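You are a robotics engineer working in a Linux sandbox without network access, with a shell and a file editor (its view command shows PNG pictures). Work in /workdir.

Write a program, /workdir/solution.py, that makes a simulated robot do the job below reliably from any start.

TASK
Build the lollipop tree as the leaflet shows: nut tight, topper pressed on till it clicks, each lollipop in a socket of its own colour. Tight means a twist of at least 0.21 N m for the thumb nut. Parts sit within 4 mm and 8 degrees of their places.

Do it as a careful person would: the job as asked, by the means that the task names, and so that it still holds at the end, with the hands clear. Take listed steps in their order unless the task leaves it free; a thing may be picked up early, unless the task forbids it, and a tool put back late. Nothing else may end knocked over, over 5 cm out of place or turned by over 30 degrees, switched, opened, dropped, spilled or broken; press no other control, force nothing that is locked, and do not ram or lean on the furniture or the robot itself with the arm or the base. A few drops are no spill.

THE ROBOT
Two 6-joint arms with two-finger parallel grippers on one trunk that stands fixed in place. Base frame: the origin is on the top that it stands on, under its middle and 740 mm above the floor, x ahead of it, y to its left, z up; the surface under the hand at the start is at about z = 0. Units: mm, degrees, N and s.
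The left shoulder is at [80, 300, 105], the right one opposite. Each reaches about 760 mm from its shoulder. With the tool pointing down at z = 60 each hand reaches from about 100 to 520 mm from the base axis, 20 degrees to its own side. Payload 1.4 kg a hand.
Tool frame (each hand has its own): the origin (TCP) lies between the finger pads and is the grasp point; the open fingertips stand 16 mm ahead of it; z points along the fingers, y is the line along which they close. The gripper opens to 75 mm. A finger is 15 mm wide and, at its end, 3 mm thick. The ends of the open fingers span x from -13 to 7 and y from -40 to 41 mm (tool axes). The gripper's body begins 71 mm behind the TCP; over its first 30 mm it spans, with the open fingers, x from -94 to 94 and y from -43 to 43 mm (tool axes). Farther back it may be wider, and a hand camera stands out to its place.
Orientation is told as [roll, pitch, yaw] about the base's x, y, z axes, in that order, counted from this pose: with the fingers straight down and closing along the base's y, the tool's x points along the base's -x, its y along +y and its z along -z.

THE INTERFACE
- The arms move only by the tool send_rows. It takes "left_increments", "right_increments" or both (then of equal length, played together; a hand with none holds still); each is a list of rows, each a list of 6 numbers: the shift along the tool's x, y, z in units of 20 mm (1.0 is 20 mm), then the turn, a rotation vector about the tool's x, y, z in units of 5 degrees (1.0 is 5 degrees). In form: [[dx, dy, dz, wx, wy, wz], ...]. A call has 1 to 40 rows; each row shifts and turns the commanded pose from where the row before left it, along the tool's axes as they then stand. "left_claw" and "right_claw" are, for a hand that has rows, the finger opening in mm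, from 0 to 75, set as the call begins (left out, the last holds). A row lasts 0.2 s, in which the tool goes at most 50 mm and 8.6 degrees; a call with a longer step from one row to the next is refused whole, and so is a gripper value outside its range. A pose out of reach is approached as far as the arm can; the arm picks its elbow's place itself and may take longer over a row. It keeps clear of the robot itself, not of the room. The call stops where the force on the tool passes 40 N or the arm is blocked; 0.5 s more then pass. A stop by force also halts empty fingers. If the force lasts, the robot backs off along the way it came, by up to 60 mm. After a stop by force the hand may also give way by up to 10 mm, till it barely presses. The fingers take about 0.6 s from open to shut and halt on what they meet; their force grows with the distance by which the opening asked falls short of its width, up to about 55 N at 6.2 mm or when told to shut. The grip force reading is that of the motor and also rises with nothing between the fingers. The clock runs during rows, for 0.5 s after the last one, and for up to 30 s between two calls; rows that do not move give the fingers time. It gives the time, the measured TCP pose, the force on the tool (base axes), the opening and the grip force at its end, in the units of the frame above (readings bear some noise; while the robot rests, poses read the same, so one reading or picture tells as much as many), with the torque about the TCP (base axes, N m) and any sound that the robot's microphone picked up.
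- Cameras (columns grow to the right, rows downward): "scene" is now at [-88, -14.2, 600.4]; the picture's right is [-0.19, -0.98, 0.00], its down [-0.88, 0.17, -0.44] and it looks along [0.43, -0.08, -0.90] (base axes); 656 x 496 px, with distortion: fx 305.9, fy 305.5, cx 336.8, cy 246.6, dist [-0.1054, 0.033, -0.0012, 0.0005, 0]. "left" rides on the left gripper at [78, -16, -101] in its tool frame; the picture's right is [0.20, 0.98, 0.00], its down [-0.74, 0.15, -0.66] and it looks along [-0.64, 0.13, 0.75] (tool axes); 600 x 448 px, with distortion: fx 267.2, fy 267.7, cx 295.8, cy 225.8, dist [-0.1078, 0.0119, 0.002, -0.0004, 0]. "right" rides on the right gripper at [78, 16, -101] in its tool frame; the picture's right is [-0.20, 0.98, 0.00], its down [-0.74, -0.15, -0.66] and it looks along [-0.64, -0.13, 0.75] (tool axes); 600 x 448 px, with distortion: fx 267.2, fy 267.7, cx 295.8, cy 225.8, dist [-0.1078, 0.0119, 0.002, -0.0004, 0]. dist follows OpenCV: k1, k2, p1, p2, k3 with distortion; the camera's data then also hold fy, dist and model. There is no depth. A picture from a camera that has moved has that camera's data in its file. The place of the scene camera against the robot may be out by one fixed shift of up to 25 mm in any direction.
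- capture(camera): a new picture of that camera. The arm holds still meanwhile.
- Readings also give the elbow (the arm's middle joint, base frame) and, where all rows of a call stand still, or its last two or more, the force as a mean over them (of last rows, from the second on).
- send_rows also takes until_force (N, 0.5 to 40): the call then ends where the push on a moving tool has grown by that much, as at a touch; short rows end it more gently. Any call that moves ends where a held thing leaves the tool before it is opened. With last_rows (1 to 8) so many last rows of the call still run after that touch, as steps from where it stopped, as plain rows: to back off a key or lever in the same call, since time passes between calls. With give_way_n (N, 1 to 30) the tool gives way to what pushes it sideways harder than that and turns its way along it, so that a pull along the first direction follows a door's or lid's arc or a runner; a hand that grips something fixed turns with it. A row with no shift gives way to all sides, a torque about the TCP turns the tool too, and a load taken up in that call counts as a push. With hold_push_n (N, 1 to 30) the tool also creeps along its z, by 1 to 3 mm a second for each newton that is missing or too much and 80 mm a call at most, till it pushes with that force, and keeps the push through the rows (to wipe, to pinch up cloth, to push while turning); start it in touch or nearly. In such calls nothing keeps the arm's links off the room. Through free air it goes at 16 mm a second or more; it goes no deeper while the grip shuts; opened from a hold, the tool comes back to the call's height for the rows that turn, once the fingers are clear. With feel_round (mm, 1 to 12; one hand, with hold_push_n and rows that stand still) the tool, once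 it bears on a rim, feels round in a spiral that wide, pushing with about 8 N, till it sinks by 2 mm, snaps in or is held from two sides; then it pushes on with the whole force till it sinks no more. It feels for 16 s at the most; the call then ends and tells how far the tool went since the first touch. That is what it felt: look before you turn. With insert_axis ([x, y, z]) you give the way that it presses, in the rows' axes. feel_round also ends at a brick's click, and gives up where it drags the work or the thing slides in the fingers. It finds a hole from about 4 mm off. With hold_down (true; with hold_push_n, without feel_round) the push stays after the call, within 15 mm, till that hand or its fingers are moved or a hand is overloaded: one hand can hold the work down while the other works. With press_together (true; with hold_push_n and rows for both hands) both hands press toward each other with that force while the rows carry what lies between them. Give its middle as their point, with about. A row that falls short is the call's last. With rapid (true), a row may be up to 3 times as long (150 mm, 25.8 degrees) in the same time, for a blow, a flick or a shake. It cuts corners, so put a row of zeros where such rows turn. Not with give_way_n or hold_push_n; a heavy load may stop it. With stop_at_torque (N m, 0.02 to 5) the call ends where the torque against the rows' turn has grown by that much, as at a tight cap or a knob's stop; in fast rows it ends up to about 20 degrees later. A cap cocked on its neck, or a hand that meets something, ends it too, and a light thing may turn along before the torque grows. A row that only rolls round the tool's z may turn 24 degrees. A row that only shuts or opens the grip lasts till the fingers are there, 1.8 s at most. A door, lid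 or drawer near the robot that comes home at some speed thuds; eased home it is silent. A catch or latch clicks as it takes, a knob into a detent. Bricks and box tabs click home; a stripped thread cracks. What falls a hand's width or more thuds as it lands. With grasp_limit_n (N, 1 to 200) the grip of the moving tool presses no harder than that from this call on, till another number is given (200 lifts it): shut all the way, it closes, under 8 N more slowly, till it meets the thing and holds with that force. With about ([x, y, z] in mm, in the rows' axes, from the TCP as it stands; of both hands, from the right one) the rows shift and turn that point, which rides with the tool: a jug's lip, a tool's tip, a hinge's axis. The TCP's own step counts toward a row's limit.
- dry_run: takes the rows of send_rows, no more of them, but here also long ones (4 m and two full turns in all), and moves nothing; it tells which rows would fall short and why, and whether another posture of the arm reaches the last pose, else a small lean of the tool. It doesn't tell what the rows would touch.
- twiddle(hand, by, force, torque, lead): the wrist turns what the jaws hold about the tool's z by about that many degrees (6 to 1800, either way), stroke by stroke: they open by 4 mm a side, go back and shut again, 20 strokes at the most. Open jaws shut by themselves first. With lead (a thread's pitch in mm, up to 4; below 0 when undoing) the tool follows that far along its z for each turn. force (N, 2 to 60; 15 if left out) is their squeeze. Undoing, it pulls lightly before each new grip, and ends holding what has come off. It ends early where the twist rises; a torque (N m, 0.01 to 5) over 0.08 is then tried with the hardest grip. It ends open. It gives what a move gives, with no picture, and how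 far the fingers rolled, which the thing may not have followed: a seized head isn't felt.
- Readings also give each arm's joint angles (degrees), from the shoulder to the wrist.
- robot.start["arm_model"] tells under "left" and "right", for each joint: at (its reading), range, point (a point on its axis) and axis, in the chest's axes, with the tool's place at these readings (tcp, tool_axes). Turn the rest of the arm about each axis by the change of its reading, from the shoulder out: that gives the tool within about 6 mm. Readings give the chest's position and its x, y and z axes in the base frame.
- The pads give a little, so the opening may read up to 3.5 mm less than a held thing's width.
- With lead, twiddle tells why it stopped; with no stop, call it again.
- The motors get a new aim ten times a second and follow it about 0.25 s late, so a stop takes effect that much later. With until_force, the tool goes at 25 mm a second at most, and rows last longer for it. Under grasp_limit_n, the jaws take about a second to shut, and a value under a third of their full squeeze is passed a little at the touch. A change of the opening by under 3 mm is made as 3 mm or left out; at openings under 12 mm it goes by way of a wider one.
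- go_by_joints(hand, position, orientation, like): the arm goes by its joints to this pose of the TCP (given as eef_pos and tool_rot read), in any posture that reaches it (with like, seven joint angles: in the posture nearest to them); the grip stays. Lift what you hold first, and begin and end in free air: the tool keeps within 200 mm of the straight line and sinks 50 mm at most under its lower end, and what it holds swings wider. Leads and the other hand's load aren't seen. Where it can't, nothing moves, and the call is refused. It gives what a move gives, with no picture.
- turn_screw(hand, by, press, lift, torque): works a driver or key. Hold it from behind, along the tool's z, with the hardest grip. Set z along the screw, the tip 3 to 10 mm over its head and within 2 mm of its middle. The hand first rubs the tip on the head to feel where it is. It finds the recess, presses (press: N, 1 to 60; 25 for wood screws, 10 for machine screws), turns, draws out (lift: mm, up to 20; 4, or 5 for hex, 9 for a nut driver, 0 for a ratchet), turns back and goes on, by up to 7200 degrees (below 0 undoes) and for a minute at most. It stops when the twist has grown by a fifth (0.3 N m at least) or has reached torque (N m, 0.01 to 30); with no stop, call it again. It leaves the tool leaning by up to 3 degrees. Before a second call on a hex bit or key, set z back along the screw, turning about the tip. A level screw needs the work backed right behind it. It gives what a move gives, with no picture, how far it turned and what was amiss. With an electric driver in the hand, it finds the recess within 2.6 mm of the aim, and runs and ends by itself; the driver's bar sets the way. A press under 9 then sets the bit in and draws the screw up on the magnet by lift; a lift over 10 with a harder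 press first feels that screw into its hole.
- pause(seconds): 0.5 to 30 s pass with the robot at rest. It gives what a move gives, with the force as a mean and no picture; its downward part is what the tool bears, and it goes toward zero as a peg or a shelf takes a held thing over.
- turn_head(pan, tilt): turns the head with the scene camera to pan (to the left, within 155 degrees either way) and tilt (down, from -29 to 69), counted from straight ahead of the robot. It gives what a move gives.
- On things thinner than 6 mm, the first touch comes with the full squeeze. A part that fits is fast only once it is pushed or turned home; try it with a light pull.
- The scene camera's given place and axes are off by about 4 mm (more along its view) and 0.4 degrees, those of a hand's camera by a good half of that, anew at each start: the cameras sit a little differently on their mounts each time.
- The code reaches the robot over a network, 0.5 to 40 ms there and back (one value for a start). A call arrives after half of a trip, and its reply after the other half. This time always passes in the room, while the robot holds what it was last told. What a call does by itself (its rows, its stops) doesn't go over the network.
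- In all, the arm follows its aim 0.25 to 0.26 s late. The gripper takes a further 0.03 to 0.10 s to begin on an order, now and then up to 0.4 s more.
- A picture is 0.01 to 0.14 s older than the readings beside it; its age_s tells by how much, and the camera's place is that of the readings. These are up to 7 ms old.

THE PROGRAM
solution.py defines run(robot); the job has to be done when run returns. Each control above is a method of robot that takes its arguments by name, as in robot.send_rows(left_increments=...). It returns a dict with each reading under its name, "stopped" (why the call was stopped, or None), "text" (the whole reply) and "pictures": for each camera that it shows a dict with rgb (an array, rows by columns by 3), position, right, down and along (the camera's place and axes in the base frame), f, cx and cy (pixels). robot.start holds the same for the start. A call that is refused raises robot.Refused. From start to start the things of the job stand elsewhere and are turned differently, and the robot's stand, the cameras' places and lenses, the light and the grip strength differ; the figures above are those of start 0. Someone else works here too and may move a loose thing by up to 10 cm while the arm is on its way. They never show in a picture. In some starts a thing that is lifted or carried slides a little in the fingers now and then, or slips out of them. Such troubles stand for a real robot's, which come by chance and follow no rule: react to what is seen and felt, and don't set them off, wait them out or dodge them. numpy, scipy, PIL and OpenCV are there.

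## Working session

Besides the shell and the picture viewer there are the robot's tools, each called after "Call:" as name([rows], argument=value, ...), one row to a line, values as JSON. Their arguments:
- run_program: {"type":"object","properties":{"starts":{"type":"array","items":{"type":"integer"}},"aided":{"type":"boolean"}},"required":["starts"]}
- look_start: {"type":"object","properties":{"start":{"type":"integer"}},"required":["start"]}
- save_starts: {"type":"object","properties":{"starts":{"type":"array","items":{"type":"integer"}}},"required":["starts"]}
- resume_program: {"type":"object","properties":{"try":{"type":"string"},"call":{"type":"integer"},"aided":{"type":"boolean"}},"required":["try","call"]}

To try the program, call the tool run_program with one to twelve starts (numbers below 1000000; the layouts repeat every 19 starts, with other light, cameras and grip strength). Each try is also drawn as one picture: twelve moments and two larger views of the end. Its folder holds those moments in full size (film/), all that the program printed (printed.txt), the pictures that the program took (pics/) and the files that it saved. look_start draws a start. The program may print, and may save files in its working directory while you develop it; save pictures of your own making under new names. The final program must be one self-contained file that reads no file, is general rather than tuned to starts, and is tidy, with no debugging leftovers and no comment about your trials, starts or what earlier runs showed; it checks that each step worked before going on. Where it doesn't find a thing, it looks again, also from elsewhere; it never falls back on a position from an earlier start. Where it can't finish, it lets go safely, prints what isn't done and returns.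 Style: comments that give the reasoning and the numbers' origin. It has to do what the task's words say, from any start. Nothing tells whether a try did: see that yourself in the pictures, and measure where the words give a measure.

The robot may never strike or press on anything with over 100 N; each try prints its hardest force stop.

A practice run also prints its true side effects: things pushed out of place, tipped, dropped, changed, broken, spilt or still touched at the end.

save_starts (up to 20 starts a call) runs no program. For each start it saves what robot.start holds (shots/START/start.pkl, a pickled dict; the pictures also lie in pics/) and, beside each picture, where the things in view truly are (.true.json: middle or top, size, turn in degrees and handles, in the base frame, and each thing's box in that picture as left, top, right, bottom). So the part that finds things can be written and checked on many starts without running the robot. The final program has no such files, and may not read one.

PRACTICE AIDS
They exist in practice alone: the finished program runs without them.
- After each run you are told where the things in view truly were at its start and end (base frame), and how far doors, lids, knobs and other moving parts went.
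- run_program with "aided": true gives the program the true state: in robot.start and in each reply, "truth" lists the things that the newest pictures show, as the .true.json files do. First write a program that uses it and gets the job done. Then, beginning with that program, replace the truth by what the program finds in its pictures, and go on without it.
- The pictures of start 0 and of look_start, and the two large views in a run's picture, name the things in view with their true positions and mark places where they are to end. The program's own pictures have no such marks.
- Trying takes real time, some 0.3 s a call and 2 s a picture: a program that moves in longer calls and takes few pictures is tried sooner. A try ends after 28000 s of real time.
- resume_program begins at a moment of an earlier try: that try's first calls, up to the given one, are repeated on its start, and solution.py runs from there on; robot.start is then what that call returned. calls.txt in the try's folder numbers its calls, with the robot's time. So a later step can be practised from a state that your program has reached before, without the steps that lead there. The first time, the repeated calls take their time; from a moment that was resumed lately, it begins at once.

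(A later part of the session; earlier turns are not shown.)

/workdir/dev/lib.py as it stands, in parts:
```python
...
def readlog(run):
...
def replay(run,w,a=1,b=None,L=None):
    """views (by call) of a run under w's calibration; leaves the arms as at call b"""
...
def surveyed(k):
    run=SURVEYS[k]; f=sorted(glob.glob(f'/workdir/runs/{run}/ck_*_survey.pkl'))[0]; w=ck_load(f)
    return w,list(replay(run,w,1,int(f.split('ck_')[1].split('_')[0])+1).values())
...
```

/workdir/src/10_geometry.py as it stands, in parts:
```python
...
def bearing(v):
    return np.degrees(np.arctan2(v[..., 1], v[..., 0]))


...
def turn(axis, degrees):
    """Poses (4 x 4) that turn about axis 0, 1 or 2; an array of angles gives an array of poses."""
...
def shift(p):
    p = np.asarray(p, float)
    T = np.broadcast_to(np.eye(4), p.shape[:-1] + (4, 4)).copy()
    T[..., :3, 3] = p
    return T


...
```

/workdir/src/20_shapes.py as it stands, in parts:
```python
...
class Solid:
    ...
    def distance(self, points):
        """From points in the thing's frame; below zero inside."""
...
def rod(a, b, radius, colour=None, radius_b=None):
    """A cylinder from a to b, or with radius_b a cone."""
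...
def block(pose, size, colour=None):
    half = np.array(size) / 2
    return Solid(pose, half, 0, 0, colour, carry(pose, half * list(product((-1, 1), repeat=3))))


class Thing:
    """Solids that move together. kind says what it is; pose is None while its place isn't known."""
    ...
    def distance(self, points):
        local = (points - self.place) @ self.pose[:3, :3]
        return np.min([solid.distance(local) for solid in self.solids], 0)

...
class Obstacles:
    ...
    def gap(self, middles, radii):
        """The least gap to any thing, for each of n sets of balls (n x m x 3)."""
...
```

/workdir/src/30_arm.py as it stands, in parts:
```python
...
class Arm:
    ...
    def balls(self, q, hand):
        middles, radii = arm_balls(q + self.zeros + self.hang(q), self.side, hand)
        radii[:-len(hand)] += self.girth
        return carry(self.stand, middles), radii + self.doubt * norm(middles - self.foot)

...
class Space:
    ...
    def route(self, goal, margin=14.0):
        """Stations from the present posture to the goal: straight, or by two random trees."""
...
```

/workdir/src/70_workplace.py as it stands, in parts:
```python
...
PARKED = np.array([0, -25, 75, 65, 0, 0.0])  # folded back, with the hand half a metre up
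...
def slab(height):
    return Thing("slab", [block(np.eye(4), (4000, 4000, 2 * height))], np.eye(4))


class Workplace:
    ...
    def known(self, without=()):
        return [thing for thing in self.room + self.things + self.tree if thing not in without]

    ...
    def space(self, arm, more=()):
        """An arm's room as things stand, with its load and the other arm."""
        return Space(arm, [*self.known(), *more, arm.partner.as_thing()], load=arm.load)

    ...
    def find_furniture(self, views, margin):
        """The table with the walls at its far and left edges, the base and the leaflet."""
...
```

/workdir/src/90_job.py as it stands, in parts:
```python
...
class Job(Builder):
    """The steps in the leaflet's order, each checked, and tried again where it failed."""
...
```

```bash
cd /workdir && ls runs/050_start23 && cat runs/050_start23/log.txt; cat dev/calls.py; python dev/calls.py 050_start23 0 100 200 | tail -110
```

```text
calls.txt
film
film.png
log.pkl
log.txt
pics
printed.txt
solution.py
100 end 264 cpu 13 rss 180
import pickle,sys,numpy as np
np.set_printoptions(linewidth=200,suppress=True,precision=1)
L=pickle.load(open(f'/workdir/runs/{sys.argv[1]}/log.pkl','rb')); a,b=int(sys.argv[2]),int(sys.argv[3])
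for i,(n,kw,r) in list(enumerate(L))[a:b]:
    if n!='send_rows': print(i,n,{k:v for k,v in kw.items()}); continue
    h='left' if 'left_increments' in kw else 'right'; o={k:v for k,v in kw.items() if 'incr' not in k}
    extra=[l for l in r['text'].split('\n') if not l.startswith(('left_','right_','clock','chest','head'))]
    print(i,h[0],len(kw[h+'_increments']),o,r['clock'],np.array(r[h+'_eef_pos']),np.array(r[h+'_wrist_force']),r[h+'_opening'],r['stopped'],' '.join(extra)[:int(sys.argv[4]) if len(sys.argv)>4 else 200])
0 start {}
1 l 17 {} 4.0 [317.9 298.3 403.8] [ 0.2 -0.8 -0.5] 74.9 None left joints allow a turn about the tool's z of: [120.0, -120.0]
2 r 17 {} 7.9 [ 317.2 -299.3  405.5] [ 0.4 -0.4  2.3] 74.9 None right joints allow a turn about the tool's z of: [120.0, -120.0]
3 turn_head {'pan': 40.0, 'tilt': 55}
4 capture {'camera': 'scene'}
5 turn_head {'pan': -40.0, 'tilt': 55}
6 capture {'camera': 'scene'}
7 turn_head {'pan': 0.0, 'tilt': 55}
8 capture {'camera': 'scene'}
9 capture {'camera': 'left'}
10 l 35 {} 22.0 [243.8  87.3 202.5] [1.3 0.6 1. ] 74.9 None left joints allow a turn about the tool's z of: [170.0, -70.0]
11 capture {'camera': 'left'}
12 l 9 {} 24.3 [256.4  62.2 218.5] [-0.4  0.2 -0.2] 74.9 None left joints allow a turn about the tool's z of: [220.0, -30.0]
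13 capture {'camera': 'left'}
14 l 8 {} 26.5 [408.1  47.6 205.3] [-1.1  0.4  0.2] 74.9 None left joints allow a turn about the tool's z of: [230.0, -10.0]
15 capture {'camera': 'left'}
16 l 8 {} 28.6 [481.3 181.  188.1] [ 3.4 -1.1  2. ] 74.9 None left joints allow a turn about the tool's z of: [220.0, -20.0]
17 capture {'camera': 'left'}
18 l 7 {} 30.6 [386.7 222.5 228.9] [ 1.1 -0.9  0.7] 74.9 None left joints allow a turn about the tool's z of: [240.0, -10.0]
19 capture {'camera': 'left'}
20 l 7 {} 32.5 [294.9 233.2 169.7] [-1.6 -1.3 -2.5] 74.9 None left joints allow a turn about the tool's z of: [240.0, 0.0]
21 capture {'camera': 'left'}
22 l 17 {} 36.6 [422.5 167.2 219.7] [0.  0.8 0.6] 74.9 None left joints allow a turn about the tool's z of: [230.0, 0.0]
23 capture {'camera': 'left'}
24 l 11 {} 39.4 [262.5 -15.  293.4] [-0.1 -0.6 -1.6] 74.9 None left joints allow a turn about the tool's z of: [220.0, -20.0]
25 capture {'camera': 'left'}
26 l 25 {} 44.9 [398.  113.9 196.4] [-0.8 -0.4  0.6] 74.9 None left joints allow a turn about the tool's z of: [40.0, -200.0]
27 capture {'camera': 'left'}
28 l 10 {} 47.5 [379.1 197.1 208.8] [1.1 0.  0.3] 74.9 None left joints allow a turn about the tool's z of: [20.0, -220.0]
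29 capture {'camera': 'left'}
30 l 8 {} 49.6 [476.1 115.1 257.7] [-1.1  1.2 -0.6] 74.9 None left joints allow a turn about the tool's z of: [0.0, -230.0]
31 capture {'camera': 'left'}
32 l 10 {} 52.2 [278.4  26.5 197.5] [-0.2 -0.3  0.8] 74.9 None left joints allow a turn about the tool's z of: [10.0, -230.0]
33 capture {'camera': 'left'}
34 l 28 {} 59.6 [125.   47.8 400.7] [ 0.2 -0.3 -0.3] 74.9 None left joints allow a turn about the tool's z of: [120.0, -120.0] the left forearm leant on something, up to 7 N
35 r 17 {} 63.6 [ 317.  -299.8  405.4] [-0.1 -1.1  0. ] 74.9 None right joints allow a turn about the tool's z of: [120.0, -120.0] the left forearm leant on something, up to 7 N
36 turn_head {'pan': 40.0, 'tilt': 55}
37 capture {'camera': 'scene'}
38 turn_head {'pan': -40.0, 'tilt': 55}
39 capture {'camera': 'scene'}
40 turn_head {'pan': 0.0, 'tilt': 55}
41 capture {'camera': 'scene'}
42 capture {'camera': 'left'}
43 l 16 {} 73.5 [371.9 224.9 160.3] [1.2 0.7 0.2] 74.9 None left joints allow a turn about the tool's z of: [130.0, -110.0]
44 capture {'camera': 'left'}
45 l 11 {} 76.2 [231.5  28.5 235.2] [0.6 0.2 0.3] 74.9 None left joints allow a turn about the tool's z of: [200.0, -50.0]
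46 capture {'camera': 'left'}
47 l 10 {} 78.8 [254.2  11.7 176.4] [-2.   0.8 -1.1] 74.9 None left joints allow a turn about the tool's z of: [190.0, -50.0]
48 capture {'camera': 'left'}
49 l 10 {} 81.3 [325.1  50.4 194.9] [ 1.  -0.2  0.8] 74.9 None left joints allow a turn about the tool's z of: [230.0, -10.0]
50 capture {'camera': 'left'}
51 l 9 {} 83.7 [444.8 164.8 237.3] [-1.1 -0.3 -1. ] 74.9 None left joints allow a turn about the tool's z of: [220.0, -20.0]
52 capture {'camera': 'left'}
53 l 7 {} 85.6 [510.1 224.4 209.7] [-1.6  0.1 -0.5] 74.9 None left joints allow a turn about the tool's z of: [50.0, -40.0]
54 capture {'camera': 'left'}
55 l 8 {} 87.8 [425.4 120.9 257.3] [0.5 0.3 0.3] 74.9 None left joints allow a turn about the tool's z of: [80.0, -10.0]
56 capture {'camera': 'left'}
57 l 30 {} 94.3 [617.2 235.4 243.1] [-1.3  0.9 -1.3] 74.9 None left joints allow a turn about the tool's z of: [20.0, -30.0]
58 capture {'camera': 'left'}
59 l 18 {} 98.5 [402.1  91.8 205.4] [ 1.6 -1.3  1.2] 74.9 None left joints allow a turn about the tool's z of: [10.0, -70.0]
60 capture {'camera': 'left'}
61 l 7 {} 100.5 [467.1 150.  216.7] [ 2.  -1.3  1.6] 74.9 None left joints allow a turn about the tool's z of: [10.0, -230.0]
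62 capture {'camera': 'left'}
63 l 11 {} 103.2 [265.7  42.  166.6] [0.2 0.1 0.3] 74.9 None left joints allow a turn about the tool's z of: [10.0, -240.0]
64 capture {'camera': 'left'}
65 l 12 {} 106.2 [424.5 229.8 178.6] [ 2.5 -2.1  2. ] 74.9 None left joints allow a turn about the tool's z of: [10.0, -230.0]
66 capture {'camera': 'left'}
67 l 26 {} 113.1 [301.  209.3 404.2] [ 0.3  1.3 -1.2] 74.9 None left joints allow a turn about the tool's z of: [120.0, -120.0]
68 r 17 {} 117.0 [ 315.9 -298.9  406.9] [0.6 0.9 0.1] 74.9 None right joints allow a turn about the tool's z of: [120.0, -120.0]
69 turn_head {'pan': 40.0, 'tilt': 55}
70 capture {'camera': 'scene'}
71 turn_head {'pan': -40.0, 'tilt': 55}
72 capture {'camera': 'scene'}
73 turn_head {'pan': 0.0, 'tilt': 55}
74 capture {'camera': 'scene'}
75 capture {'camera': 'left'}
76 l 19 {} 127.5 [377.4 320.8 173.2] [-0.8  0.1  0.1] 74.9 None left joints allow a turn about the tool's z of: [50.0, -190.0]
77 capture {'camera': 'left'}
78 l 12 {} 130.5 [378.3 128.8 175.7] [-0.6  4.1 -2. ] 74.9 None left joints allow a turn about the tool's z of: [20.0, -220.0]
79 capture {'camera': 'left'}
80 l 10 {} 133.0 [504.3 162.  201.8] [-1.9 -0.1 -1.2] 74.9 None left joints allow a turn about the tool's z of: [10.0, -230.0]
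81 capture {'camera': 'left'}
82 l 8 {} 135.2 [541.1 211.1 212.8] [-1.5  1.3 -0.2] 74.9 None left joints allow a turn about the tool's z of: [10.0, -40.0]
83 capture {'camera': 'left'}
84 l 26 {} 140.9 [172.8 -15.1 244.2] [ 0.7 -0.2  1. ] 74.9 None left joints allow a turn about the tool's z of: [200.0, -50.0]
85 capture {'camera': 'left'}
86 l 8 {} 143.1 [315.4 -41.  269.2] [ 0.   0.  -0.6] 74.9 None left joints allow a turn about the tool's z of: [50.0, -40.0]
87 capture {'camera': 'left'}
88 l 12 {} 146.1 [507.7 148.6 285.2] [ 0.9 -0.3  1.3] 74.9 None left joints allow a turn about the tool's z of: [210.0, -30.0]
89 capture {'camera': 'left'}
90 l 8 {} 148.2 [501.7  74.2 232.7] [3.9 0.4 1.6] 74.9 None left joints allow a turn about the tool's z of: [220.0, -10.0]
91 capture {'camera': 'left'}
92 l 9 {} 150.6 [410.5 162.7 224.6] [1.3 0.1 1.6] 74.9 None left joints allow a turn about the tool's z of: [230.0, -10.0]
93 capture {'camera': 'left'}
94 l 7 {} 152.5 [514.4 174.6 271. ] [-2.4 -0.3 -1.4] 74.9 None left joints allow a turn about the tool's z of: [20.0, -10.0]
95 capture {'camera': 'left'}
96 l 12 {} 155.5 [299.4  -3.5 185.2] [ 0.9 -1.4 -0.4] 74.9 None left joints allow a turn about the tool's z of: [80.0, -10.0]
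97 capture {'camera': 'left'}
98 l 8 {} 157.6 [285.1 -25.3 189.8] [ 1.  -0.9 -0.2] 74.9 None left joints allow a turn about the tool's z of: [220.0, -20.0]
99 capture {'camera': 'left'}
```

View /workdir/runs/050_start23/film.png

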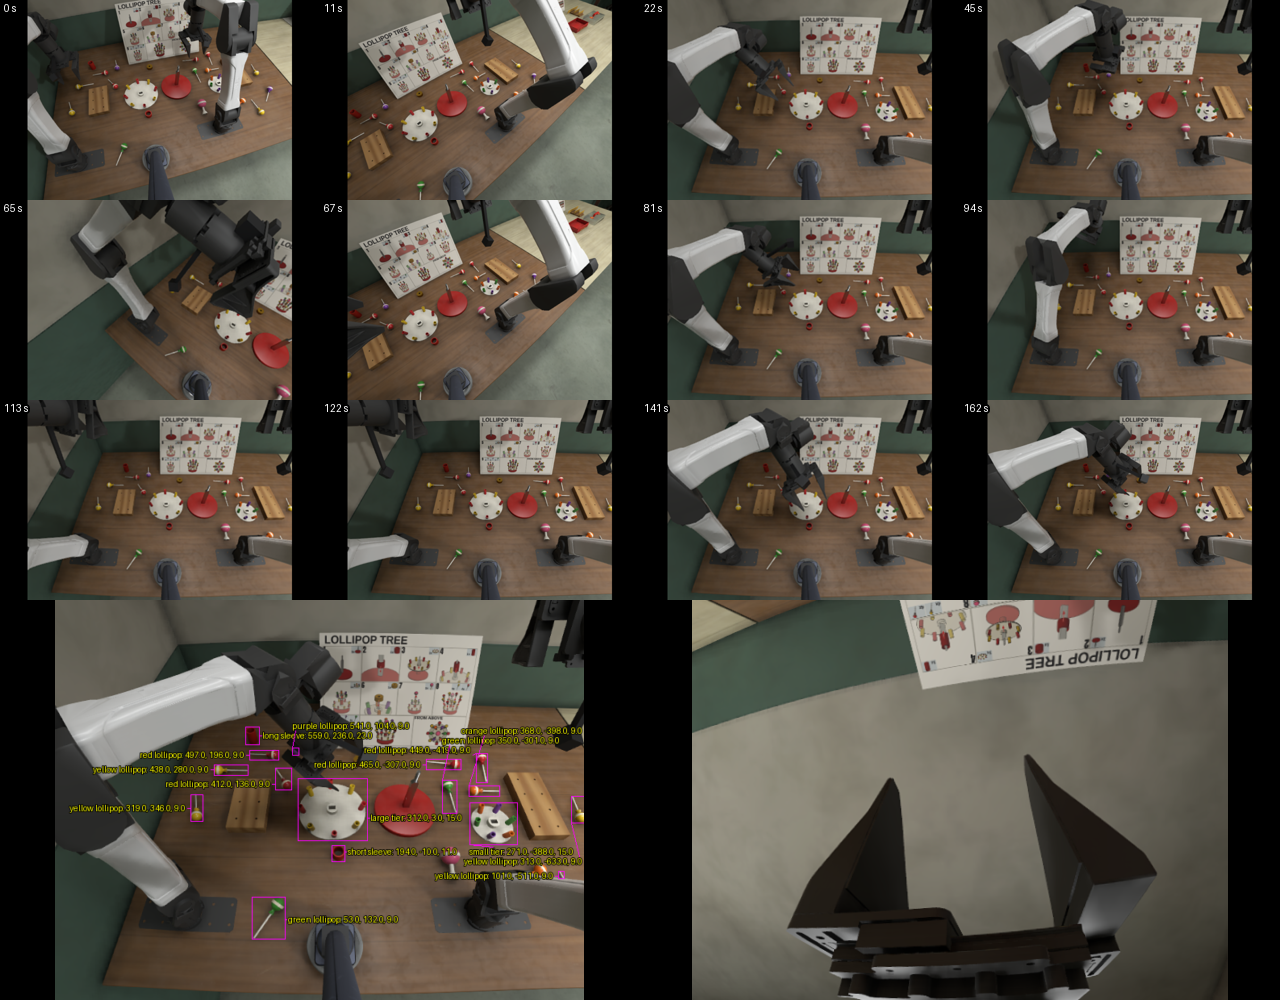

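```bash
cd /workdir && cat dev/lib.py && cat dev/dry.py && cat dev/mock.py && cat /tmp/t14.py /tmp/t18.py; cat src/65_finding.py | head -150
```

```text
import glob,pickle,time,sys,os
for _f in sorted(glob.glob('/workdir/src/*.py')): exec(compile(open(_f).read(),_f,'exec'))
np.set_printoptions(linewidth=200,suppress=True,precision=2)
def readlog(run):
    run=run if '/' in run else '/workdir/runs/'+run
    L=pickle.load(open(run+'/log.pkl','rb')); files=sorted(glob.glob(run+'/pics/*.png'),key=lambda f:int(os.path.basename(f).split('_')[0]))
    for c in L[0][2]['pictures']: L[0][2]['pictures'][c]['file']=f'{run}/pics/000_{c}.png'
    files=[f for f in files if not os.path.basename(f).startswith('000')]
    for n,kw,r in L[1:]:
        for c in (r.get('pictures') or {}):
            f=files.pop(0); assert f.endswith(c+'.png'),(f,c); r['pictures'][c]['file']=f
    return L
def pic(p): return dict(p,rgb=cv2.imread(p['file'])[...,::-1].copy())
class _R: pass
def survey(run,cal=True):
    L=readlog(run); R=_R(); R.start=L[0][2]; arms=[Arm(R,n) for n in('left','right')]; V=[];S=[];head=Head(R);truth={}
    for n,kw,r in L[1:]:
        if n=='capture':
            c=kw['camera']
            if c=='scene': S.append(View(pic(r['pictures'][c]),head))
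            else: V.append(View(pic(r['pictures'][c]),arms[c=='right']))
        else:
            for a in arms: a.note(r)
        for t in r.get('truth') or []: truth[(t['name'],)+tuple(t['centre'])]=t
    return arms,head,V,S,list(truth.values())
def centre(t): return t.place+t.axis*{'lollipop':32.4,'short sleeve':11,'long sleeve':22.5,'large tier':15,'small tier':15}.get(t.kind,0)
def versus(things,T):
    E=[]
    for t in things:
        c=[np.array(u['centre'])-centre(t) for u in T if u['name']==t.name]
        if c and min(norm(np.array(c)))<25: E.append(np.r_[centre(t),-min(c,key=norm)])
    return np.array(E)
def rigid(E):
    A=np.c_[np.r_[np.c_[np.ones(len(E)),np.zeros(len(E)),-E[:,1],E[:,0]],np.c_[np.zeros(len(E)),np.ones(len(E)),E[:,0],E[:,1]]]]; b=np.r_[E[:,3],E[:,4]]; w=np.ones(len(b))
    for _ in range(5): s=np.linalg.lstsq(A*w[:,None],b*w,rcond=None)[0]; w=1/np.sqrt(1+(A@s-b)**2)
    return s*[1,1,57.3,1000],np.median(abs(A@s-b))
def make(kind,colour,pose,h):
    t={'lollipop':lambda:lollipop(colour),'topper':topper,'nut':nut,'base':base,'leaflet':leaflet,'rack':lambda:rack(192 if h>85 else 144)}.get(kind,lambda:(tier if 'tier' in kind else sleeve)(kind))()
    return t.at(pose)
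def save(rows,f='/tmp/a.png'):
    rows=[np.hstack([np.pad(i,((0,max(j.shape[0] for j in r)-i.shape[0]),(0,0),(0,0))) for i in r]) for r in rows if len(r)]; w=max(r.shape[1] for r in rows)
    cv2.imwrite(f,np.vstack([np.pad(r,((0,0),(0,w-r.shape[1]),(0,0))) for r in rows])[...,::-1])
def tile(L,n,f='/tmp/a.png'): save([L[i:i+n] for i in range(0,len(L),n)],f)
def ortho(V,z,x0,x1,y0,y1,s,fn=None):
    xs=np.arange(x1,x0,-1/s); ys=np.arange(y1,y0,-1/s)
    P=np.stack(np.broadcast_arrays(xs[:,None],ys[None,:],float(z)),-1); L=[]
    for v in V:
        uv=v.pixels(P); im=sample(fn(v) if fn else v.rgb,uv).astype(np.float32); im[sample(v.free,uv,False)==0]=np.nan; L.append(im)
    import warnings; warnings.simplefilter('ignore')
    return np.nan_to_num(np.nanmedian(L,0))
def label(im,t,p=(4,14)): im=np.ascontiguousarray(im); cv2.putText(im,str(t),p,0,.45,(0,255,255)); return im
def show(t,v,size=300,half=None,reach=1.5,others=(),text='',at=None):
    a,b=t.bounds(); c=(a+b)/2 if at is None else at; half=half or norm(b-a)/2; u=v.pixels(c); s=size/2/(half*v.scale(c)*1.1)
    im=cv2.warpAffine(v.rgb,np.array([[s,0,size/2-s*u[0]],[0,s,size/2-s*u[1]]]),(size,size),flags=cv2.INTER_CUBIC)
    if reach:
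        e=Edges(t,v,reach,others)
        for p,q,w in zip(v.pixels(carry(t.pose,e.points)),e.pixels,e.strength):
            cv2.circle(im,tuple(((p-u)*s+size/2).round().astype(int).tolist()),1,(0,255,255) if w>.3 else (0,0,255),-1)
            if w>.3: cv2.circle(im,tuple(((q-u)*s+size/2).round().astype(int).tolist()),0,(255,255,255),-1); cv2.line(im,tuple(((p-u)*s+size/2).round().astype(int).tolist()),tuple(((q-u)*s+size/2).round().astype(int).tolist()),(0,255,0))
    return label(im,text)
def state(k):
    arms,head,V,S,T=survey(f'006_start{k}'); C=Calibration.__new__(Calibration); C.arms,C.head,C.views=arms,head,V+S
    C.x,th=pickle.load(open(f'/tmp/st{k}.pkl','rb')); C.apply()
    return arms,V,S,T,[make(*t) for t in th],C
exec(open('/workdir/dev/hook.py').read().split('def _resume')[0])
np.set_printoptions(linewidth=200,suppress=True,precision=2)
def ckl(f): return ck_load(sorted(glob.glob('/workdir/runs/'+f))[-1])
def plane(v,o,a,b,ra,rb,s,grid=10):
    A=np.arange(ra[0],ra[1],1/s); B=np.arange(rb[1],rb[0],-1/s); im=sample(v.rgb,v.pixels(o+A[None,:,None]*a+B[:,None,None]*b)).copy()
    for g in range(int(np.ceil(rb[0]/grid))*grid,int(rb[1]),grid):
        r=int((rb[1]-g)*s); im[min(r,len(im)-1),::6]=(0,255,255); cv2.putText(im,str(g),(0,r),0,.35,(0,255,0))
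    for g in range(int(np.ceil(ra[0]/grid))*grid,int(ra[1]),grid): im[::6,int((g-ra[0])*s)]=(0,255,255)
    return im
def replay(run,w,a=1,b=None,L=None):
    """views (by call) of a run under w's calibration; leaves the arms as at call b"""
    L=L or readlog(run); V={}
    for i,(n,kw,r) in list(enumerate(L))[:b]:
        if n=='capture':
            c=kw['camera']
            if i>=a: V[i]=View(pic(r['pictures'][c]),w.head if c=='scene' else w.arms[c=='right'],w.arms if c=='scene' else [w.arms[c=='right']])
        elif n=='send_rows': w.arms['right_increments' in kw].note(r)
    return V
SURVEYS={0:'023_start0',**{k:f'030_start{k}' for k in range(1,11)},**{k:f'031_start{k}' for k in (3,6,7,9,11,12,13,14,15,16,17,18)}}
def surveyed(k):
    run=SURVEYS[k]; f=sorted(glob.glob(f'/workdir/runs/{run}/ck_*_survey.pkl'))[0]; w=ck_load(f)
    return w,list(replay(run,w,1,int(f.split('ck_')[1].split('_')[0])+1).values())
def draw(im,t,x1,y1,s,col=(0,255,255)):
    for so in t.solids:
        P=carry(t.pose,so.corners if so.corners is not None else ring(so.skin,0)+so.pose[:3,3]); P=np.c_[(y1-P[:,1])*s,(x1-P[:,0])*s]
        cv2.polylines(im,[cv2.convexHull(P.round().astype(np.int32))],True,col,1)
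"""whole plan on a surveyed layout, with a kinematic robot and perfect sight"""
exec(open('/workdir/dev/lib.py').read())
import traceback
class Fake:
    class Refused(Exception): pass
    def __init__(s,w): s.w=w; s.r=dict(w.arms[1].reply); s.T={a.name:a.read.copy() for a in w.arms}; s.width=0; s.n=0; s.r['clock']=0
    def send_rows(s,**k):
        s.n+=1
        for h in s.T:
            rows=k.get(h+'_increments',[]); assert len(rows)<=40
            for r in rows:
                r=np.array(r)*[20,20,20,5,5,5]; assert norm(r[:3])<50 and norm(r[3:])<8.6,r
                s.T[h]=s.T[h]@pose_of(r); s.r['clock']+=.2
            s.r[h+'_eef_pos']=s.T[h][:3,3].copy(); s.r[h+'_tool_rot']=Rotation.from_matrix((s.T[h]@TOOL_DOWN)[:3,:3]).as_euler('xyz',degrees=True)
            s.r[h+'_wrist_force']=[0,0,0]
            if h+'_claw' in k: s.r[h+'_opening']=k[h+'_claw'] or s.width
        s.r['stopped']=None; s.r['text']=''
        return dict(s.r)
EV=[]
def log(*a): EV.append(a)
def snap(arm): return arm.last_view
def ready(w):
    w.play=12; w.__dict__.setdefault('searched',None); w.__dict__.setdefault('failed',[]); R=Fake(w)
    for a in w.arms: a.robot=R; a.width=0; a.aim=a.read
    pick=w.pick
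    def p(arm,thing,grasp,part=BODY):
        R.width=width_of(thing,part); ok=pick(arm,thing,grasp,part); EV.append(('pick',thing.name,part,ok,thing.place.round())); return ok
    w.pick=p; w.finds_as_known=lambda t,v:True
    def search(near=None): raise Trouble('search')
    w.search=search
    return R
def put(w,goal):
    n=len(EV); t0=time.time()
    try:
        arm=w.fetch(goal); w.bring(arm,goal)
        if goal.mark: w.watch(arm,goal)
        assert w.line_up(arm,goal); arm.line(goal.at(15 if not goal.mark else 0)@inverse(arm.load.pose)); w.leave(arm,goal); r=''
    except Trouble as e:
        r='FAIL '+str(e)+str([f.name for f in traceback.extract_tb(e.__traceback__)][1:])
        try: w.free_hands()
        except Trouble as e: r+=' +'+str(e)
        w.tree.append(goal.thing.at(goal.seat))
    ev=EV[n:]; picks=[e for e in ev if e[0]=='pick']; nw=any(e[0]=='watch' and isinstance(e[-1],str) for e in ev)
    if r or len(picks)>2 or nw or time.time()-t0>25: print('  ',goal.thing.name,r,[(e[1][:8],e[2],e[3],e[4].tolist()) for e in picks],'nowatch'*nw,round(time.time()-t0),flush=True)
def whole(w):
    n=len(EV); t0=time.time(); w.make_room()
    z=HEIGHTS['base']
    for thing in sleeve('short sleeve'),tier('large tier'),sleeve('long sleeve'),tier('small tier'):
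        put(w,Goal(thing,w.tree[0],shift(z*Z),STUD_TOP+5-z,(0,12,25,40))); z+=HEIGHTS[thing.kind]
    put(w,Goal(nut(),w.tree[0],shift(THREAD_TOP*Z),STUD_TOP+4-THREAD_TOP,(0,12)))
    w.screw_plan(Goal(nut(),w.tree[0],shift(STACK_TOP*Z),STUD_TOP+8-STACK_TOP)); w.tree[-1].pose=w.tree[0].pose@shift(STACK_TOP*Z)
    upper,thing=w.tiers[1],topper(); hub=HEIGHTS[upper.kind]
    put(w,Goal(thing,upper,shift(Z*(hub+STUD_TOP-STACK_TOP-TOPPER_DEPTH+length_of(thing)))@FLIP,TOPPER_DEPTH+4,mark=rod(Z*hub,Z*(hub+13),16,'brass')))
    w.press_plan(w.tree[-1])
    for t in w.tiers:
        for g in w.socket_goals(t): put(w,g)
if __name__=='__main__':
  for k in map(int,sys.argv[1:]):
    run=SURVEYS[k]; w=ck_load(sorted(glob.glob(f'/workdir/runs/{run}/ck_*_survey.pkl'))[0]); R=ready(w); t0=time.time(); print('layout',k,[t.name for t in w.missing()],flush=True)
    w.tree[0].pose=w.tree[0].pose@turn(2,37*k)
    try: whole(w)
    except Exception: print(traceback.format_exc()[-700:])
    print('  cpu',round(time.time()-t0),'clock',round(R.r['clock']),flush=True)
import pickle,sys,time
class Mock:
    """kinematic stand-in that shows the start's pictures"""
    class Refused(Exception): pass
    def __init__(s,n,G):
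        s.G=G; s.start=pickle.load(open(f'/workdir/shots/{n}/start.pkl','rb')); s.r=dict(s.start); s.T={h:G['read_pose'](s.start,h) for h in('left','right')}; s.r['clock']=0
        s.M={h:G['inverse'](s.T[h])@G['frame'](s.start['pictures'][h]['position'],s.start['pictures'][h]['along'],s.start['pictures'][h]['right']) for h in s.T}
    def send_rows(s,**k):
        G=s.G; np=G['np']
        for h in s.T:
            rows=k.get(h+'_increments',[]); assert len(rows)<=40
            for r in rows:
                r=np.array(r)*[20,20,20,5,5,5]; assert G['norm'](r[:3])<50 and G['norm'](r[3:])<8.6,r
                s.T[h]=s.T[h]@G['pose_of'](r); s.r['clock']+=.2
                assert G['spare'](G['backward'](s.T[h],1 if h=='left' else -1))>-2
            s.r[h+'_eef_pos']=s.T[h][:3,3].copy(); s.r[h+'_tool_rot']=G['Rotation'].from_matrix((s.T[h]@G['TOOL_DOWN'])[:3,:3]).as_euler('xyz',degrees=True)
            if h+'_claw' in k: s.r[h+'_opening']=k[h+'_claw']
        s.r['clock']+=.5; s.r['stopped']=None; s.r['text']=''
        return dict(s.r)
    def turn_head(s,**k): return dict(s.r)
    def capture(s,camera):
        p=dict(s.start['pictures'][camera])
        if camera in s.T:
            C=s.T[camera]@s.M[camera]; p.update(position=C[:3,3],right=C[:3,0],down=C[:3,1],along=C[:3,2])
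        return {'pictures':{camera:p}}
if __name__=='__main__':
    import os; G={}; exec(open('/workdir/solution.py').read(),G); G['calibrate']=lambda *a:0; os.chdir('/tmp')
    for n in sys.argv[1:]: G['run'](Mock(int(n),G))
exec(open('/workdir/dev/lib.py').read())
import re,collections
C=collections.Counter()
for run in sorted(glob.glob('/workdir/runs/%s_start*'%sys.argv[1])):
    L=pickle.load(open(run+'/log.pkl','rb')); w=None; n=0
    for i,(name,kw,r) in enumerate(L):
        for l in r.get('text','').split('\n'):
            if not l.startswith(('left_','right_','clock','chest','head')) and 'allow a turn' not in l: C[re.sub(r'[-\d.]+','#',l)[:110]]+=1
        m=[l for l in r.get('text','').split('\n') if 'leant' in l]
        if m:
            w=w or ck_load(sorted(glob.glob(run+'/ck_*_survey.pkl'))[0]); n+=1
            if n>6: continue
            for a in w.arms: a.note(r)
            arm=w.arms['right' in m[0]]; mid,rad=arm.balls(arm.q,hand_balls(arm.opening,arm.side))
            g=sorted((round(float((t.distance(mid[:10])-rad[:10]).min())),t.name,int((t.distance(mid[:10])-rad[:10]).argmin())) for t in w.known() if t.kind!='trunk' or norm(t.place-arm.foot)>50)[:2]
            print(run[14:],i,m[0],arm.q.round(),'elbow',mid[2].round(),'wrist',mid[7].round(),g,'wall y',round(w.table[1,3]+620))
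for k,v in C.most_common(): print(v,k)
import pickle,glob,sys,numpy as np,re
for run in sorted(glob.glob('/workdir/runs/%s_start*'%sys.argv[1])):
    T=open(run+'/log.txt').read().split('\n')
    for j,l in enumerate(T):
        if ' lost ' in l:
            print(run[14:],'|',T[j-1][:70],'|',l,'|',' / '.join(x[:60] for x in T[j+1:j+3]))


# ----------------------------------------------------------------------------------------------
# Finding things
# ----------------------------------------------------------------------------------------------

CELL = 4.0
# Cells over all that the arms can reach, and somewhat more.
GRID = np.stack(np.meshgrid(np.arange(-200, 900, CELL), np.arange(-1000, 1000, CELL), [0.0], indexing="ij"), -1)[:, :, 0]

# How far a first guess may be out (see Fit), for a thing that rests on the table and for any other.
RESTING, LOOSE = (6, 6, 0.3, 0.2, 0.2, 6), (6, 6, 6, 6, 6, 6)


def table_colour(view):
    """The median colour of the table's wood in a view."""
    rgb = view.rgb[::6, ::6][view.free[::6, ::6] > 0]
    wood = rgb[(likeness(tint(rgb), "wood") > 0.5) & (rgb[:, 0] > 45)]
    return np.median(wood if len(wood) > 50 else rgb, 0)


def stands_out(rgb, tints, colour, table):
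    """From 0 to 1, how much pixels look like this colour rather than like the table."""
    if colour == "white":  # twice the wood's blue in the same light, and a third more in a shadow
        return likeness(tints, colour) * np.clip(np.log((rgb[..., 2] + 6) / (table[2] + 6)) / 0.25 - 1, 0, 1)
    if colour == "pine":  # yellower than the table by 0.2, and lighter
        yellower = np.clip((tints[1] - tint(table)[1]) / 0.1 - 0.4, 0, 1)
        return yellower * (tints[0] > 0.15) * (tints[1] < 0.75) * np.clip(rgb[..., 1] / table[1] * 3 - 2.2, 0, 1)
    return likeness(tints, colour)


def from_above(views, colours, z):
    """For each colour a map of the cells at this height: the share of the views that show it there."""
    points, weights = (GRID + Z * z).astype(np.float32), np.full(GRID.shape[:2], 0.02, np.float32)
    maps = np.zeros((len(colours),) + GRID.shape[:2], np.float32)
    for view in views:
        rays = points - view.eye.astype(np.float32)
        pixels = view.lens.pixels(rays @ view.pose[:3, :3].astype(np.float32))
        shown = sample(view.free, pixels, False) > 0
        weight = unit(rays[shown])[:, 2] ** 2  # a flat view is easily blocked
        rgb = sample(view.rgb, pixels[shown]).astype(np.float32)
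        tints, table = tint(rgb), table_colour(view)
        weights[shown] += weight
        for colour, share in zip(colours, maps):
            share[shown] += weight * stands_out(rgb, tints, colour, table)
    return maps / weights


def stencil(half, radius, yaw=0.0, rim=12.0):
    """A filter that answers 1 to a rounded rectangle with nothing of its colour in a rim round it."""
    n = int((norm(half) + radius + rim) / CELL) + 1
    cells = np.stack(np.meshgrid(*[np.arange(-n, n + 1) * CELL] * 2, [0.0], indexing="ij"), -1)[:, :, 0]
    out = Solid(turn(2, yaw), (*half, 1e4), radius, 0, None).distance(cells)
    inside, round_it = out < 0, (out > CELL) & (out < CELL + rim)
    return (inside / inside.sum() - round_it / round_it.sum()).astype(np.float32)


def best_place(shares, half, radius=0.0, yaws=(0,), rim=12.0, allowed=True):
    """The score and pose at which a map looks most like a rounded rectangle."""
    best = (-1.0, None)
    for yaw in yaws:
        scores = cv2.filter2D(shares, -1, stencil(half, radius, yaw, rim), borderType=cv2.BORDER_CONSTANT) * allowed
        cell = np.unravel_index(scores.argmax(), scores.shape)
        if scores[cell] > best[0]:
            best = (scores[cell], shift(GRID[cell]) @ turn(2, yaw))
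    return best


def nearest_views(views, point, most=6):
    shown = [view for view in views if view.sees(point)]
    return sorted(shown, key=lambda view: -view.scale(point) * np.sqrt(max(unit(view.eye - point)[2], 0)))[:most]


def turn_by_sockets(tier, views, most):
    """The tier turned about its axis, by so many degrees at most, till its sockets' colours match the pictures."""
    yaws = np.arange(-most, most, 2.0)
    scores = np.zeros(len(yaws))
    for socket, view in product(tier.solids[2:], views):
        middles = carry(tier.pose @ turn(2, yaws), [socket.pose[:3, 3]])[:, 0]
        scores += likeness(tint(view.colours(middles)), socket.colour)
    return tier.at(tier.pose @ turn(2, yaws[ndimage.gaussian_filter1d(scores, 2, mode="wrap").argmax()]))


def sphere_of_directions(n):
    k = np.arange(n) + 0.5
    z = 1 - 2 * k / n
    return heading(k * 137.508) * np.sqrt(1 - z * z)[:, None] + Z * z[:, None]


DIRECTIONS = sphere_of_directions(7000)  # 2.4 degrees apart: 3 mm at a stick's end


def stick_scores(thing, views, directions):
    """How well a white stick (or the topper's stem and foot) shows along each direction from the ball."""
    last = thing.solids[-1]
    along = np.linspace(26, length_of(thing) - 4, 8)
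    scores = np.zeros(len(directions))
    for view in views:
        size = 2 * int((last.radius + 4) * view.scale(thing.place)) + 3
        blue = np.log(view.rgb[..., 2].astype(np.float32) + 6)
        ridge = cv2.morphologyEx(blue, cv2.MORPH_TOPHAT, np.ones((size, size), np.uint8))
        white = np.clip(ridge / 0.5, 0, 1) * likeness(tint(view.rgb), "white") * view.free
        points = thing.place + directions[:, None] * along[:, None]
        # Seen end on, a stick would be no more than the ball's own band or glint.
        clear = norm(np.cross(points - thing.place, unit(thing.place - view.eye))) > thing.solids[0].skin + 2
        scores += (sample(white.astype(np.float32), view.pixels(points)) * clear).mean(1)
        if thing.kind == "lollipop":
            scores += 0.3 * likeness(tint(view.colours(thing.place + 20 * directions)), thing.colour)
    return scores / len(views)


def laid_flat(thing):
    """The pose in which a thing would rest on the table, with its place and heading as they are."""
    if thing.kind in RINGS and abs(thing.axis[2]) < 0.7:
        return shift([*thing.place[:2], width_of(thing) / 2]) @ turn(2, bearing(thing.axis)) @ turn(1, 90)
    if thing.kind not in STALKED:
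        return shift(thing.place * [1, 1, 0]) @ turn(2, bearing(thing.pose[:3, 0]))
    # It lies on the band round its ball, which stands 0.5 mm proud, and on its other end.
    last, height = thing.solids[-1], thing.solids[0].skin + 0.5
    dip = np.degrees(np.arcsin((height - last.radius - last.flare) / length_of(thing)))
    return shift([*thing.place[:2], height]) @ turn(2, bearing(thing.axis)) @ turn(1, 90 + dip)


def rests(thing):
    flat = laid_flat(thing)
    return abs(flat[2, 3] - thing.place[2]) < 4 and angle(flat[:3, 2], thing.axis) < 5


def borne(thing, others):
    """Whether the table or another thing bears it. Parts of larger things may pass for one that hangs in the air."""
    if rests(thing) or (thing.kind in STALKED and abs(thing.place[2] - width_of(thing) / 2) < 4):
        return True
    balls, bearers = load_balls(thing), [other for other in others if other.kind not in ("leaflet", "wall")]
    return Obstacles(bearers).gap(balls[None, :, :3], balls[:, 3])[0] < 4


def surest(found):
    return max(found, key=lambda one: one[0])


def fit_stalked(thing, views, others):
    """How sure, and in what pose, the views show a lollipop or the topper whose ball's place is roughly known."""
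    radius = thing.solids[0].skin
    low = thing.place[2] < radius + 7
    alone = Thing("ball", thing.solids[:1], shift([*thing.place[:2], radius + 0.5]) if low else thing.pose)
    fit = Fit(alone, views, (6, 6, 1 if low else 12, 1, 1, 1), (6, 2), others)
    if fit.quality < 0.1:
        return 0.0, fit.pose
    thing = thing.at(fit.pose)
    tip = thing.place[2] + DIRECTIONS[:, 2] * length_of(thing) - thing.solids[-1].extent[0] * (thing.place[2] < 40)
```

```bash
cd /workdir && cat > /tmp/u1.py <<'EOF'
exec(open('/workdir/dev/lib.py').read())
def log(*a): pass
L=readlog('050_start23')
class R: start=L[0][2]; Refused=Exception
w=Job(R)
V=replay('050_start23',w,1,9,L)
views=list(V.values())
w.find_furniture(views,25)
print('table',w.table[:3,3],bearing(w.table[:3,0]),'wall y',w.table[1,3]+620,'base',w.tree[0].place,'leaflet',w.things[0].place)
unknown = [slab(100), Thing("post", [rod(0 * Z, 160 * Z, 50)], w.tree[0].pose),
                   Thing("leaflet", [block(turn(1, 22) @ shift((80, 0, 160)), (210, 490, 330))], w.things[0].pose)]
a=w.arms[0]
replay('050_start23',w,100,34,L)
S=w.space(a,unknown)
print(a.q,S.gap(np.array([a.q,PARKED])))
for q in (a.q,PARKED):
    mid,rad=a.balls(q,S.hand)
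    print(sorted((round(float((t.distance(mid)-rad).min())),t.name,int((t.distance(mid)-rad).argmin())) for t in w.known()+unknown)[:3])
for s in np.linspace(0,1,21): print(round(s,2),S.gap(np.array([a.q+(PARKED-a.q)*s])),end=' ')
for seed in range(5):
    S.rng=np.random.default_rng(seed); t=time.time()
    try: print(S.route(PARKED))
    except Trouble as e: print(e,time.time()-t)
w2,_=surveyed(4); print(w2.table[:3,3],w2.table[1,3]+620)
EOF
python /tmp/u1.py
```

```text
table [ 336. -196.    0.] 0.0 wall y 424.0 base [ 320.34 -194.46    0.06] leaflet [ 538.83 -190.48   -0.1 ]
[-75.68  -0.1  106.22  61.02 -42.57 103.68] [25.   -1.95]
[(25, 'trunk', 7), (37, 'wall', 2), (44, 'slab', 70)]
[(-2, 'wall', 70), (36, 'trunk', 0), (76, 'slab', 0)]
0.0 [25.] 0.05 [25.] 0.1 [25.] 0.15 [20.13] 0.2 [15.06] 0.25 [10.38] 0.3 [6.17] 0.35 [2.47] 0.4 [-0.66] 0.45 [-3.16] 0.5 [-5.] 0.55 [-6.13] 0.6 [-6.53] 0.65 [-6.17] 0.7 [-5.02] 0.75 [-3.09] 0.8 [-0.37] 0.85 [3.14] 0.9 [7.42] 0.95 [10.65] 1.0 [-1.95] no clear way for the arm 1.1158084869384766
[array([-22.77,   5.14,  49.31,  76.65, -18.58,  -8.85]), array([  0., -25.,  75.,  65.,   0.,   0.])]
[array([-14.27,  -0.28,  44.02,  51.07,  19.79,  44.4 ]), array([ -8.06, -14.41,  69.64,  55.94,  -7.97,  26.82]), array([  0., -25.,  75.,  65.,   0.,   0.])]
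[array([-10.82,   5.47,  78.23,  57.16,  -8.04, -30.37]), array([  0., -25.,  75.,  65.,   0.,   0.])]
no clear way for the arm 0.8495490550994873
[ 332. -188.    0.] 432.0
```

```bash
cd /workdir && python /tmp/t14.py 050; python /tmp/t18.py 050; grep -H TROUBLE runs/050_*/log.txt | cut -c1-300; grep -H " end " runs/050_*/log.txt
```

```text
050_start27 | 114 seen short sleeve 0.91 [-0.1  0.2  0. ] | 114 lost ['small tier'] | 124 seen short sleeve 0.78 [-0.7 -1.6  0. ] / 130 shut True 0 [0. 0. 1.] 27.6 [ 0.5  1.3 -2.1 -0.4  0.6  0
050_start27 | 624 seen yellow lollipop 0.0 [ 2.4  1.3 -0. ] | 624 lost ['yellow lollipop'] | 635 seen yellow lollipop 0.76 [-1.7 -0.3 -0.1] / 641 shut True 0 [0. 0. 1.] 24.9 [-1.1 -0.1 -0.2  0.  -0.3 -0
050_start32 | 151 seen small tier 0.78 [ 0.5 -0.2 -0.2] | 151 lost ['purple lollipop'] | 175 seen small tier 0.77 [-0.6 -1.3 -0.2] / 179 shut True 0 [0. 0. 1.] 26.7 [ 0.  -1.   0.4  0.   0.   0
050_start32 | 198 seen nut 0.0 [0.  0.  0.1] | 198 lost ['nut'] | 206 seen nut 0.98 [0.8 0.7 0.8] / 212 shut True 0 [0. 0. 1.] 29.7 [-0.2 -0.2 -0.1  0.3 -0.1  0
050_start32 | 1191 seen purple lollipop 0.34 [-2.7 -1.9 -1.7] | 1191 lost ['purple lollipop'] | 1200 seen purple lollipop 0.81 [ 0.2  0.  -0.4] / 1206 shut True 0 [0. 0. 1.] 24.3 [1.1 0.2 1.7 0.  0.2 0.1] [
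050_start34 | 174 seen nut 0.12 [0.7 0.1 0.2] | 174 lost ['nut'] | 184 seen nut 0.97 [-0.8  0.5 -0.1] / 190 shut True 0 [0. 0. 1.] 29.6 [-0.  -0.3  0.5 -0.1  0.1 -0
050_start37 | 975 seen purple lollipop 0.0 [10.1  5.3 -0. ] | 975 lost ['purple lollipop'] | 983 seen purple lollipop 0.95 [0.9 3.8 0.2] / 989 seen purple lollipop 0.53 [-3.6  3.7 -0.1]
050_start37 | 1006 seen purple lollipop 0.36 [ 4.2  0.2 -0. ] | 1006 lost ['purple lollipop'] | 1014 seen purple lollipop 0.92 [-0.1 -0.9  0. ] / 1017 shut True 0 [0. 0. 1.] 25.0 [ 0.3  0.   0.5 -0.  -0.   
runs/050_start20/log.txt:169 TROUBLE the controller keeps the arm from going there [('fit', 2640), ('slip_on', 2414), ('fetch', 2234), ('shift_aside', 2123), ('pick', 2061), ('line', 521)]
runs/050_start20/log.txt:185 TROUBLE the controller keeps the arm from going there [('fit', 2640), ('slip_on', 2414), ('fetch', 2234), ('shift_aside', 2123), ('pick', 2061), ('line', 521)]
runs/050_start27/log.txt:71 TROUBLE the controller keeps the arm from going there [('make_room', 2650), ('shift_aside', 2127), ('lay_down', 2107), ('settle', 543), ('line', 521)]
runs/050_start27/log.txt:601 TROUBLE the yellow lollipop sits badly in the fingers [('fit', 2640), ('plant', 2438), ('bring', 2367)]
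runs/050_start27/log.txt:611 TROUBLE the controller keeps the arm from going there [('recover', 2616), ('free_hands', 2611), ('lay_down', 2110), ('back_out', 557), ('line', 521)]
runs/050_start20/log.txt:1196 end 4632 cpu 220 rss 390
runs/050_start21/log.txt:1154 end 4398 cpu 192 rss 255
runs/050_start22/log.txt:1276 end 4773 cpu 191 rss 267
runs/050_start23/log.txt:100 end 264 cpu 13 rss 180
runs/050_start24/log.txt:1121 end 4130 cpu 158 rss 248
runs/050_start25/log.txt:1168 end 4472 cpu 199 rss 264
runs/050_start27/log.txt:1343 end 4928 cpu 210 rss 264
runs/050_start29/log.txt:1178 end 4201 cpu 176 rss 246
runs/050_start32/log.txt:1282 end 4752 cpu 201 rss 246
runs/050_start33/log.txt:1225 end 4566 cpu 169 rss 264
runs/050_start34/log.txt:1227 end 4461 cpu 177 rss 268
runs/050_start37/log.txt:1183 end 4481 cpu 191 rss 268Traceback (most recent call last):
  File "/tmp/t14.py", line 11, in <module>
    w=w or ck_load(sorted(glob.glob(run+'/ck_*_survey.pkl'))[0]); n+=1
                   ~~~~~~~~~~~~~~~~~~~~~~~~~~~~~~~~~~~~~~~~~^^^
IndexError: list index out of range
```

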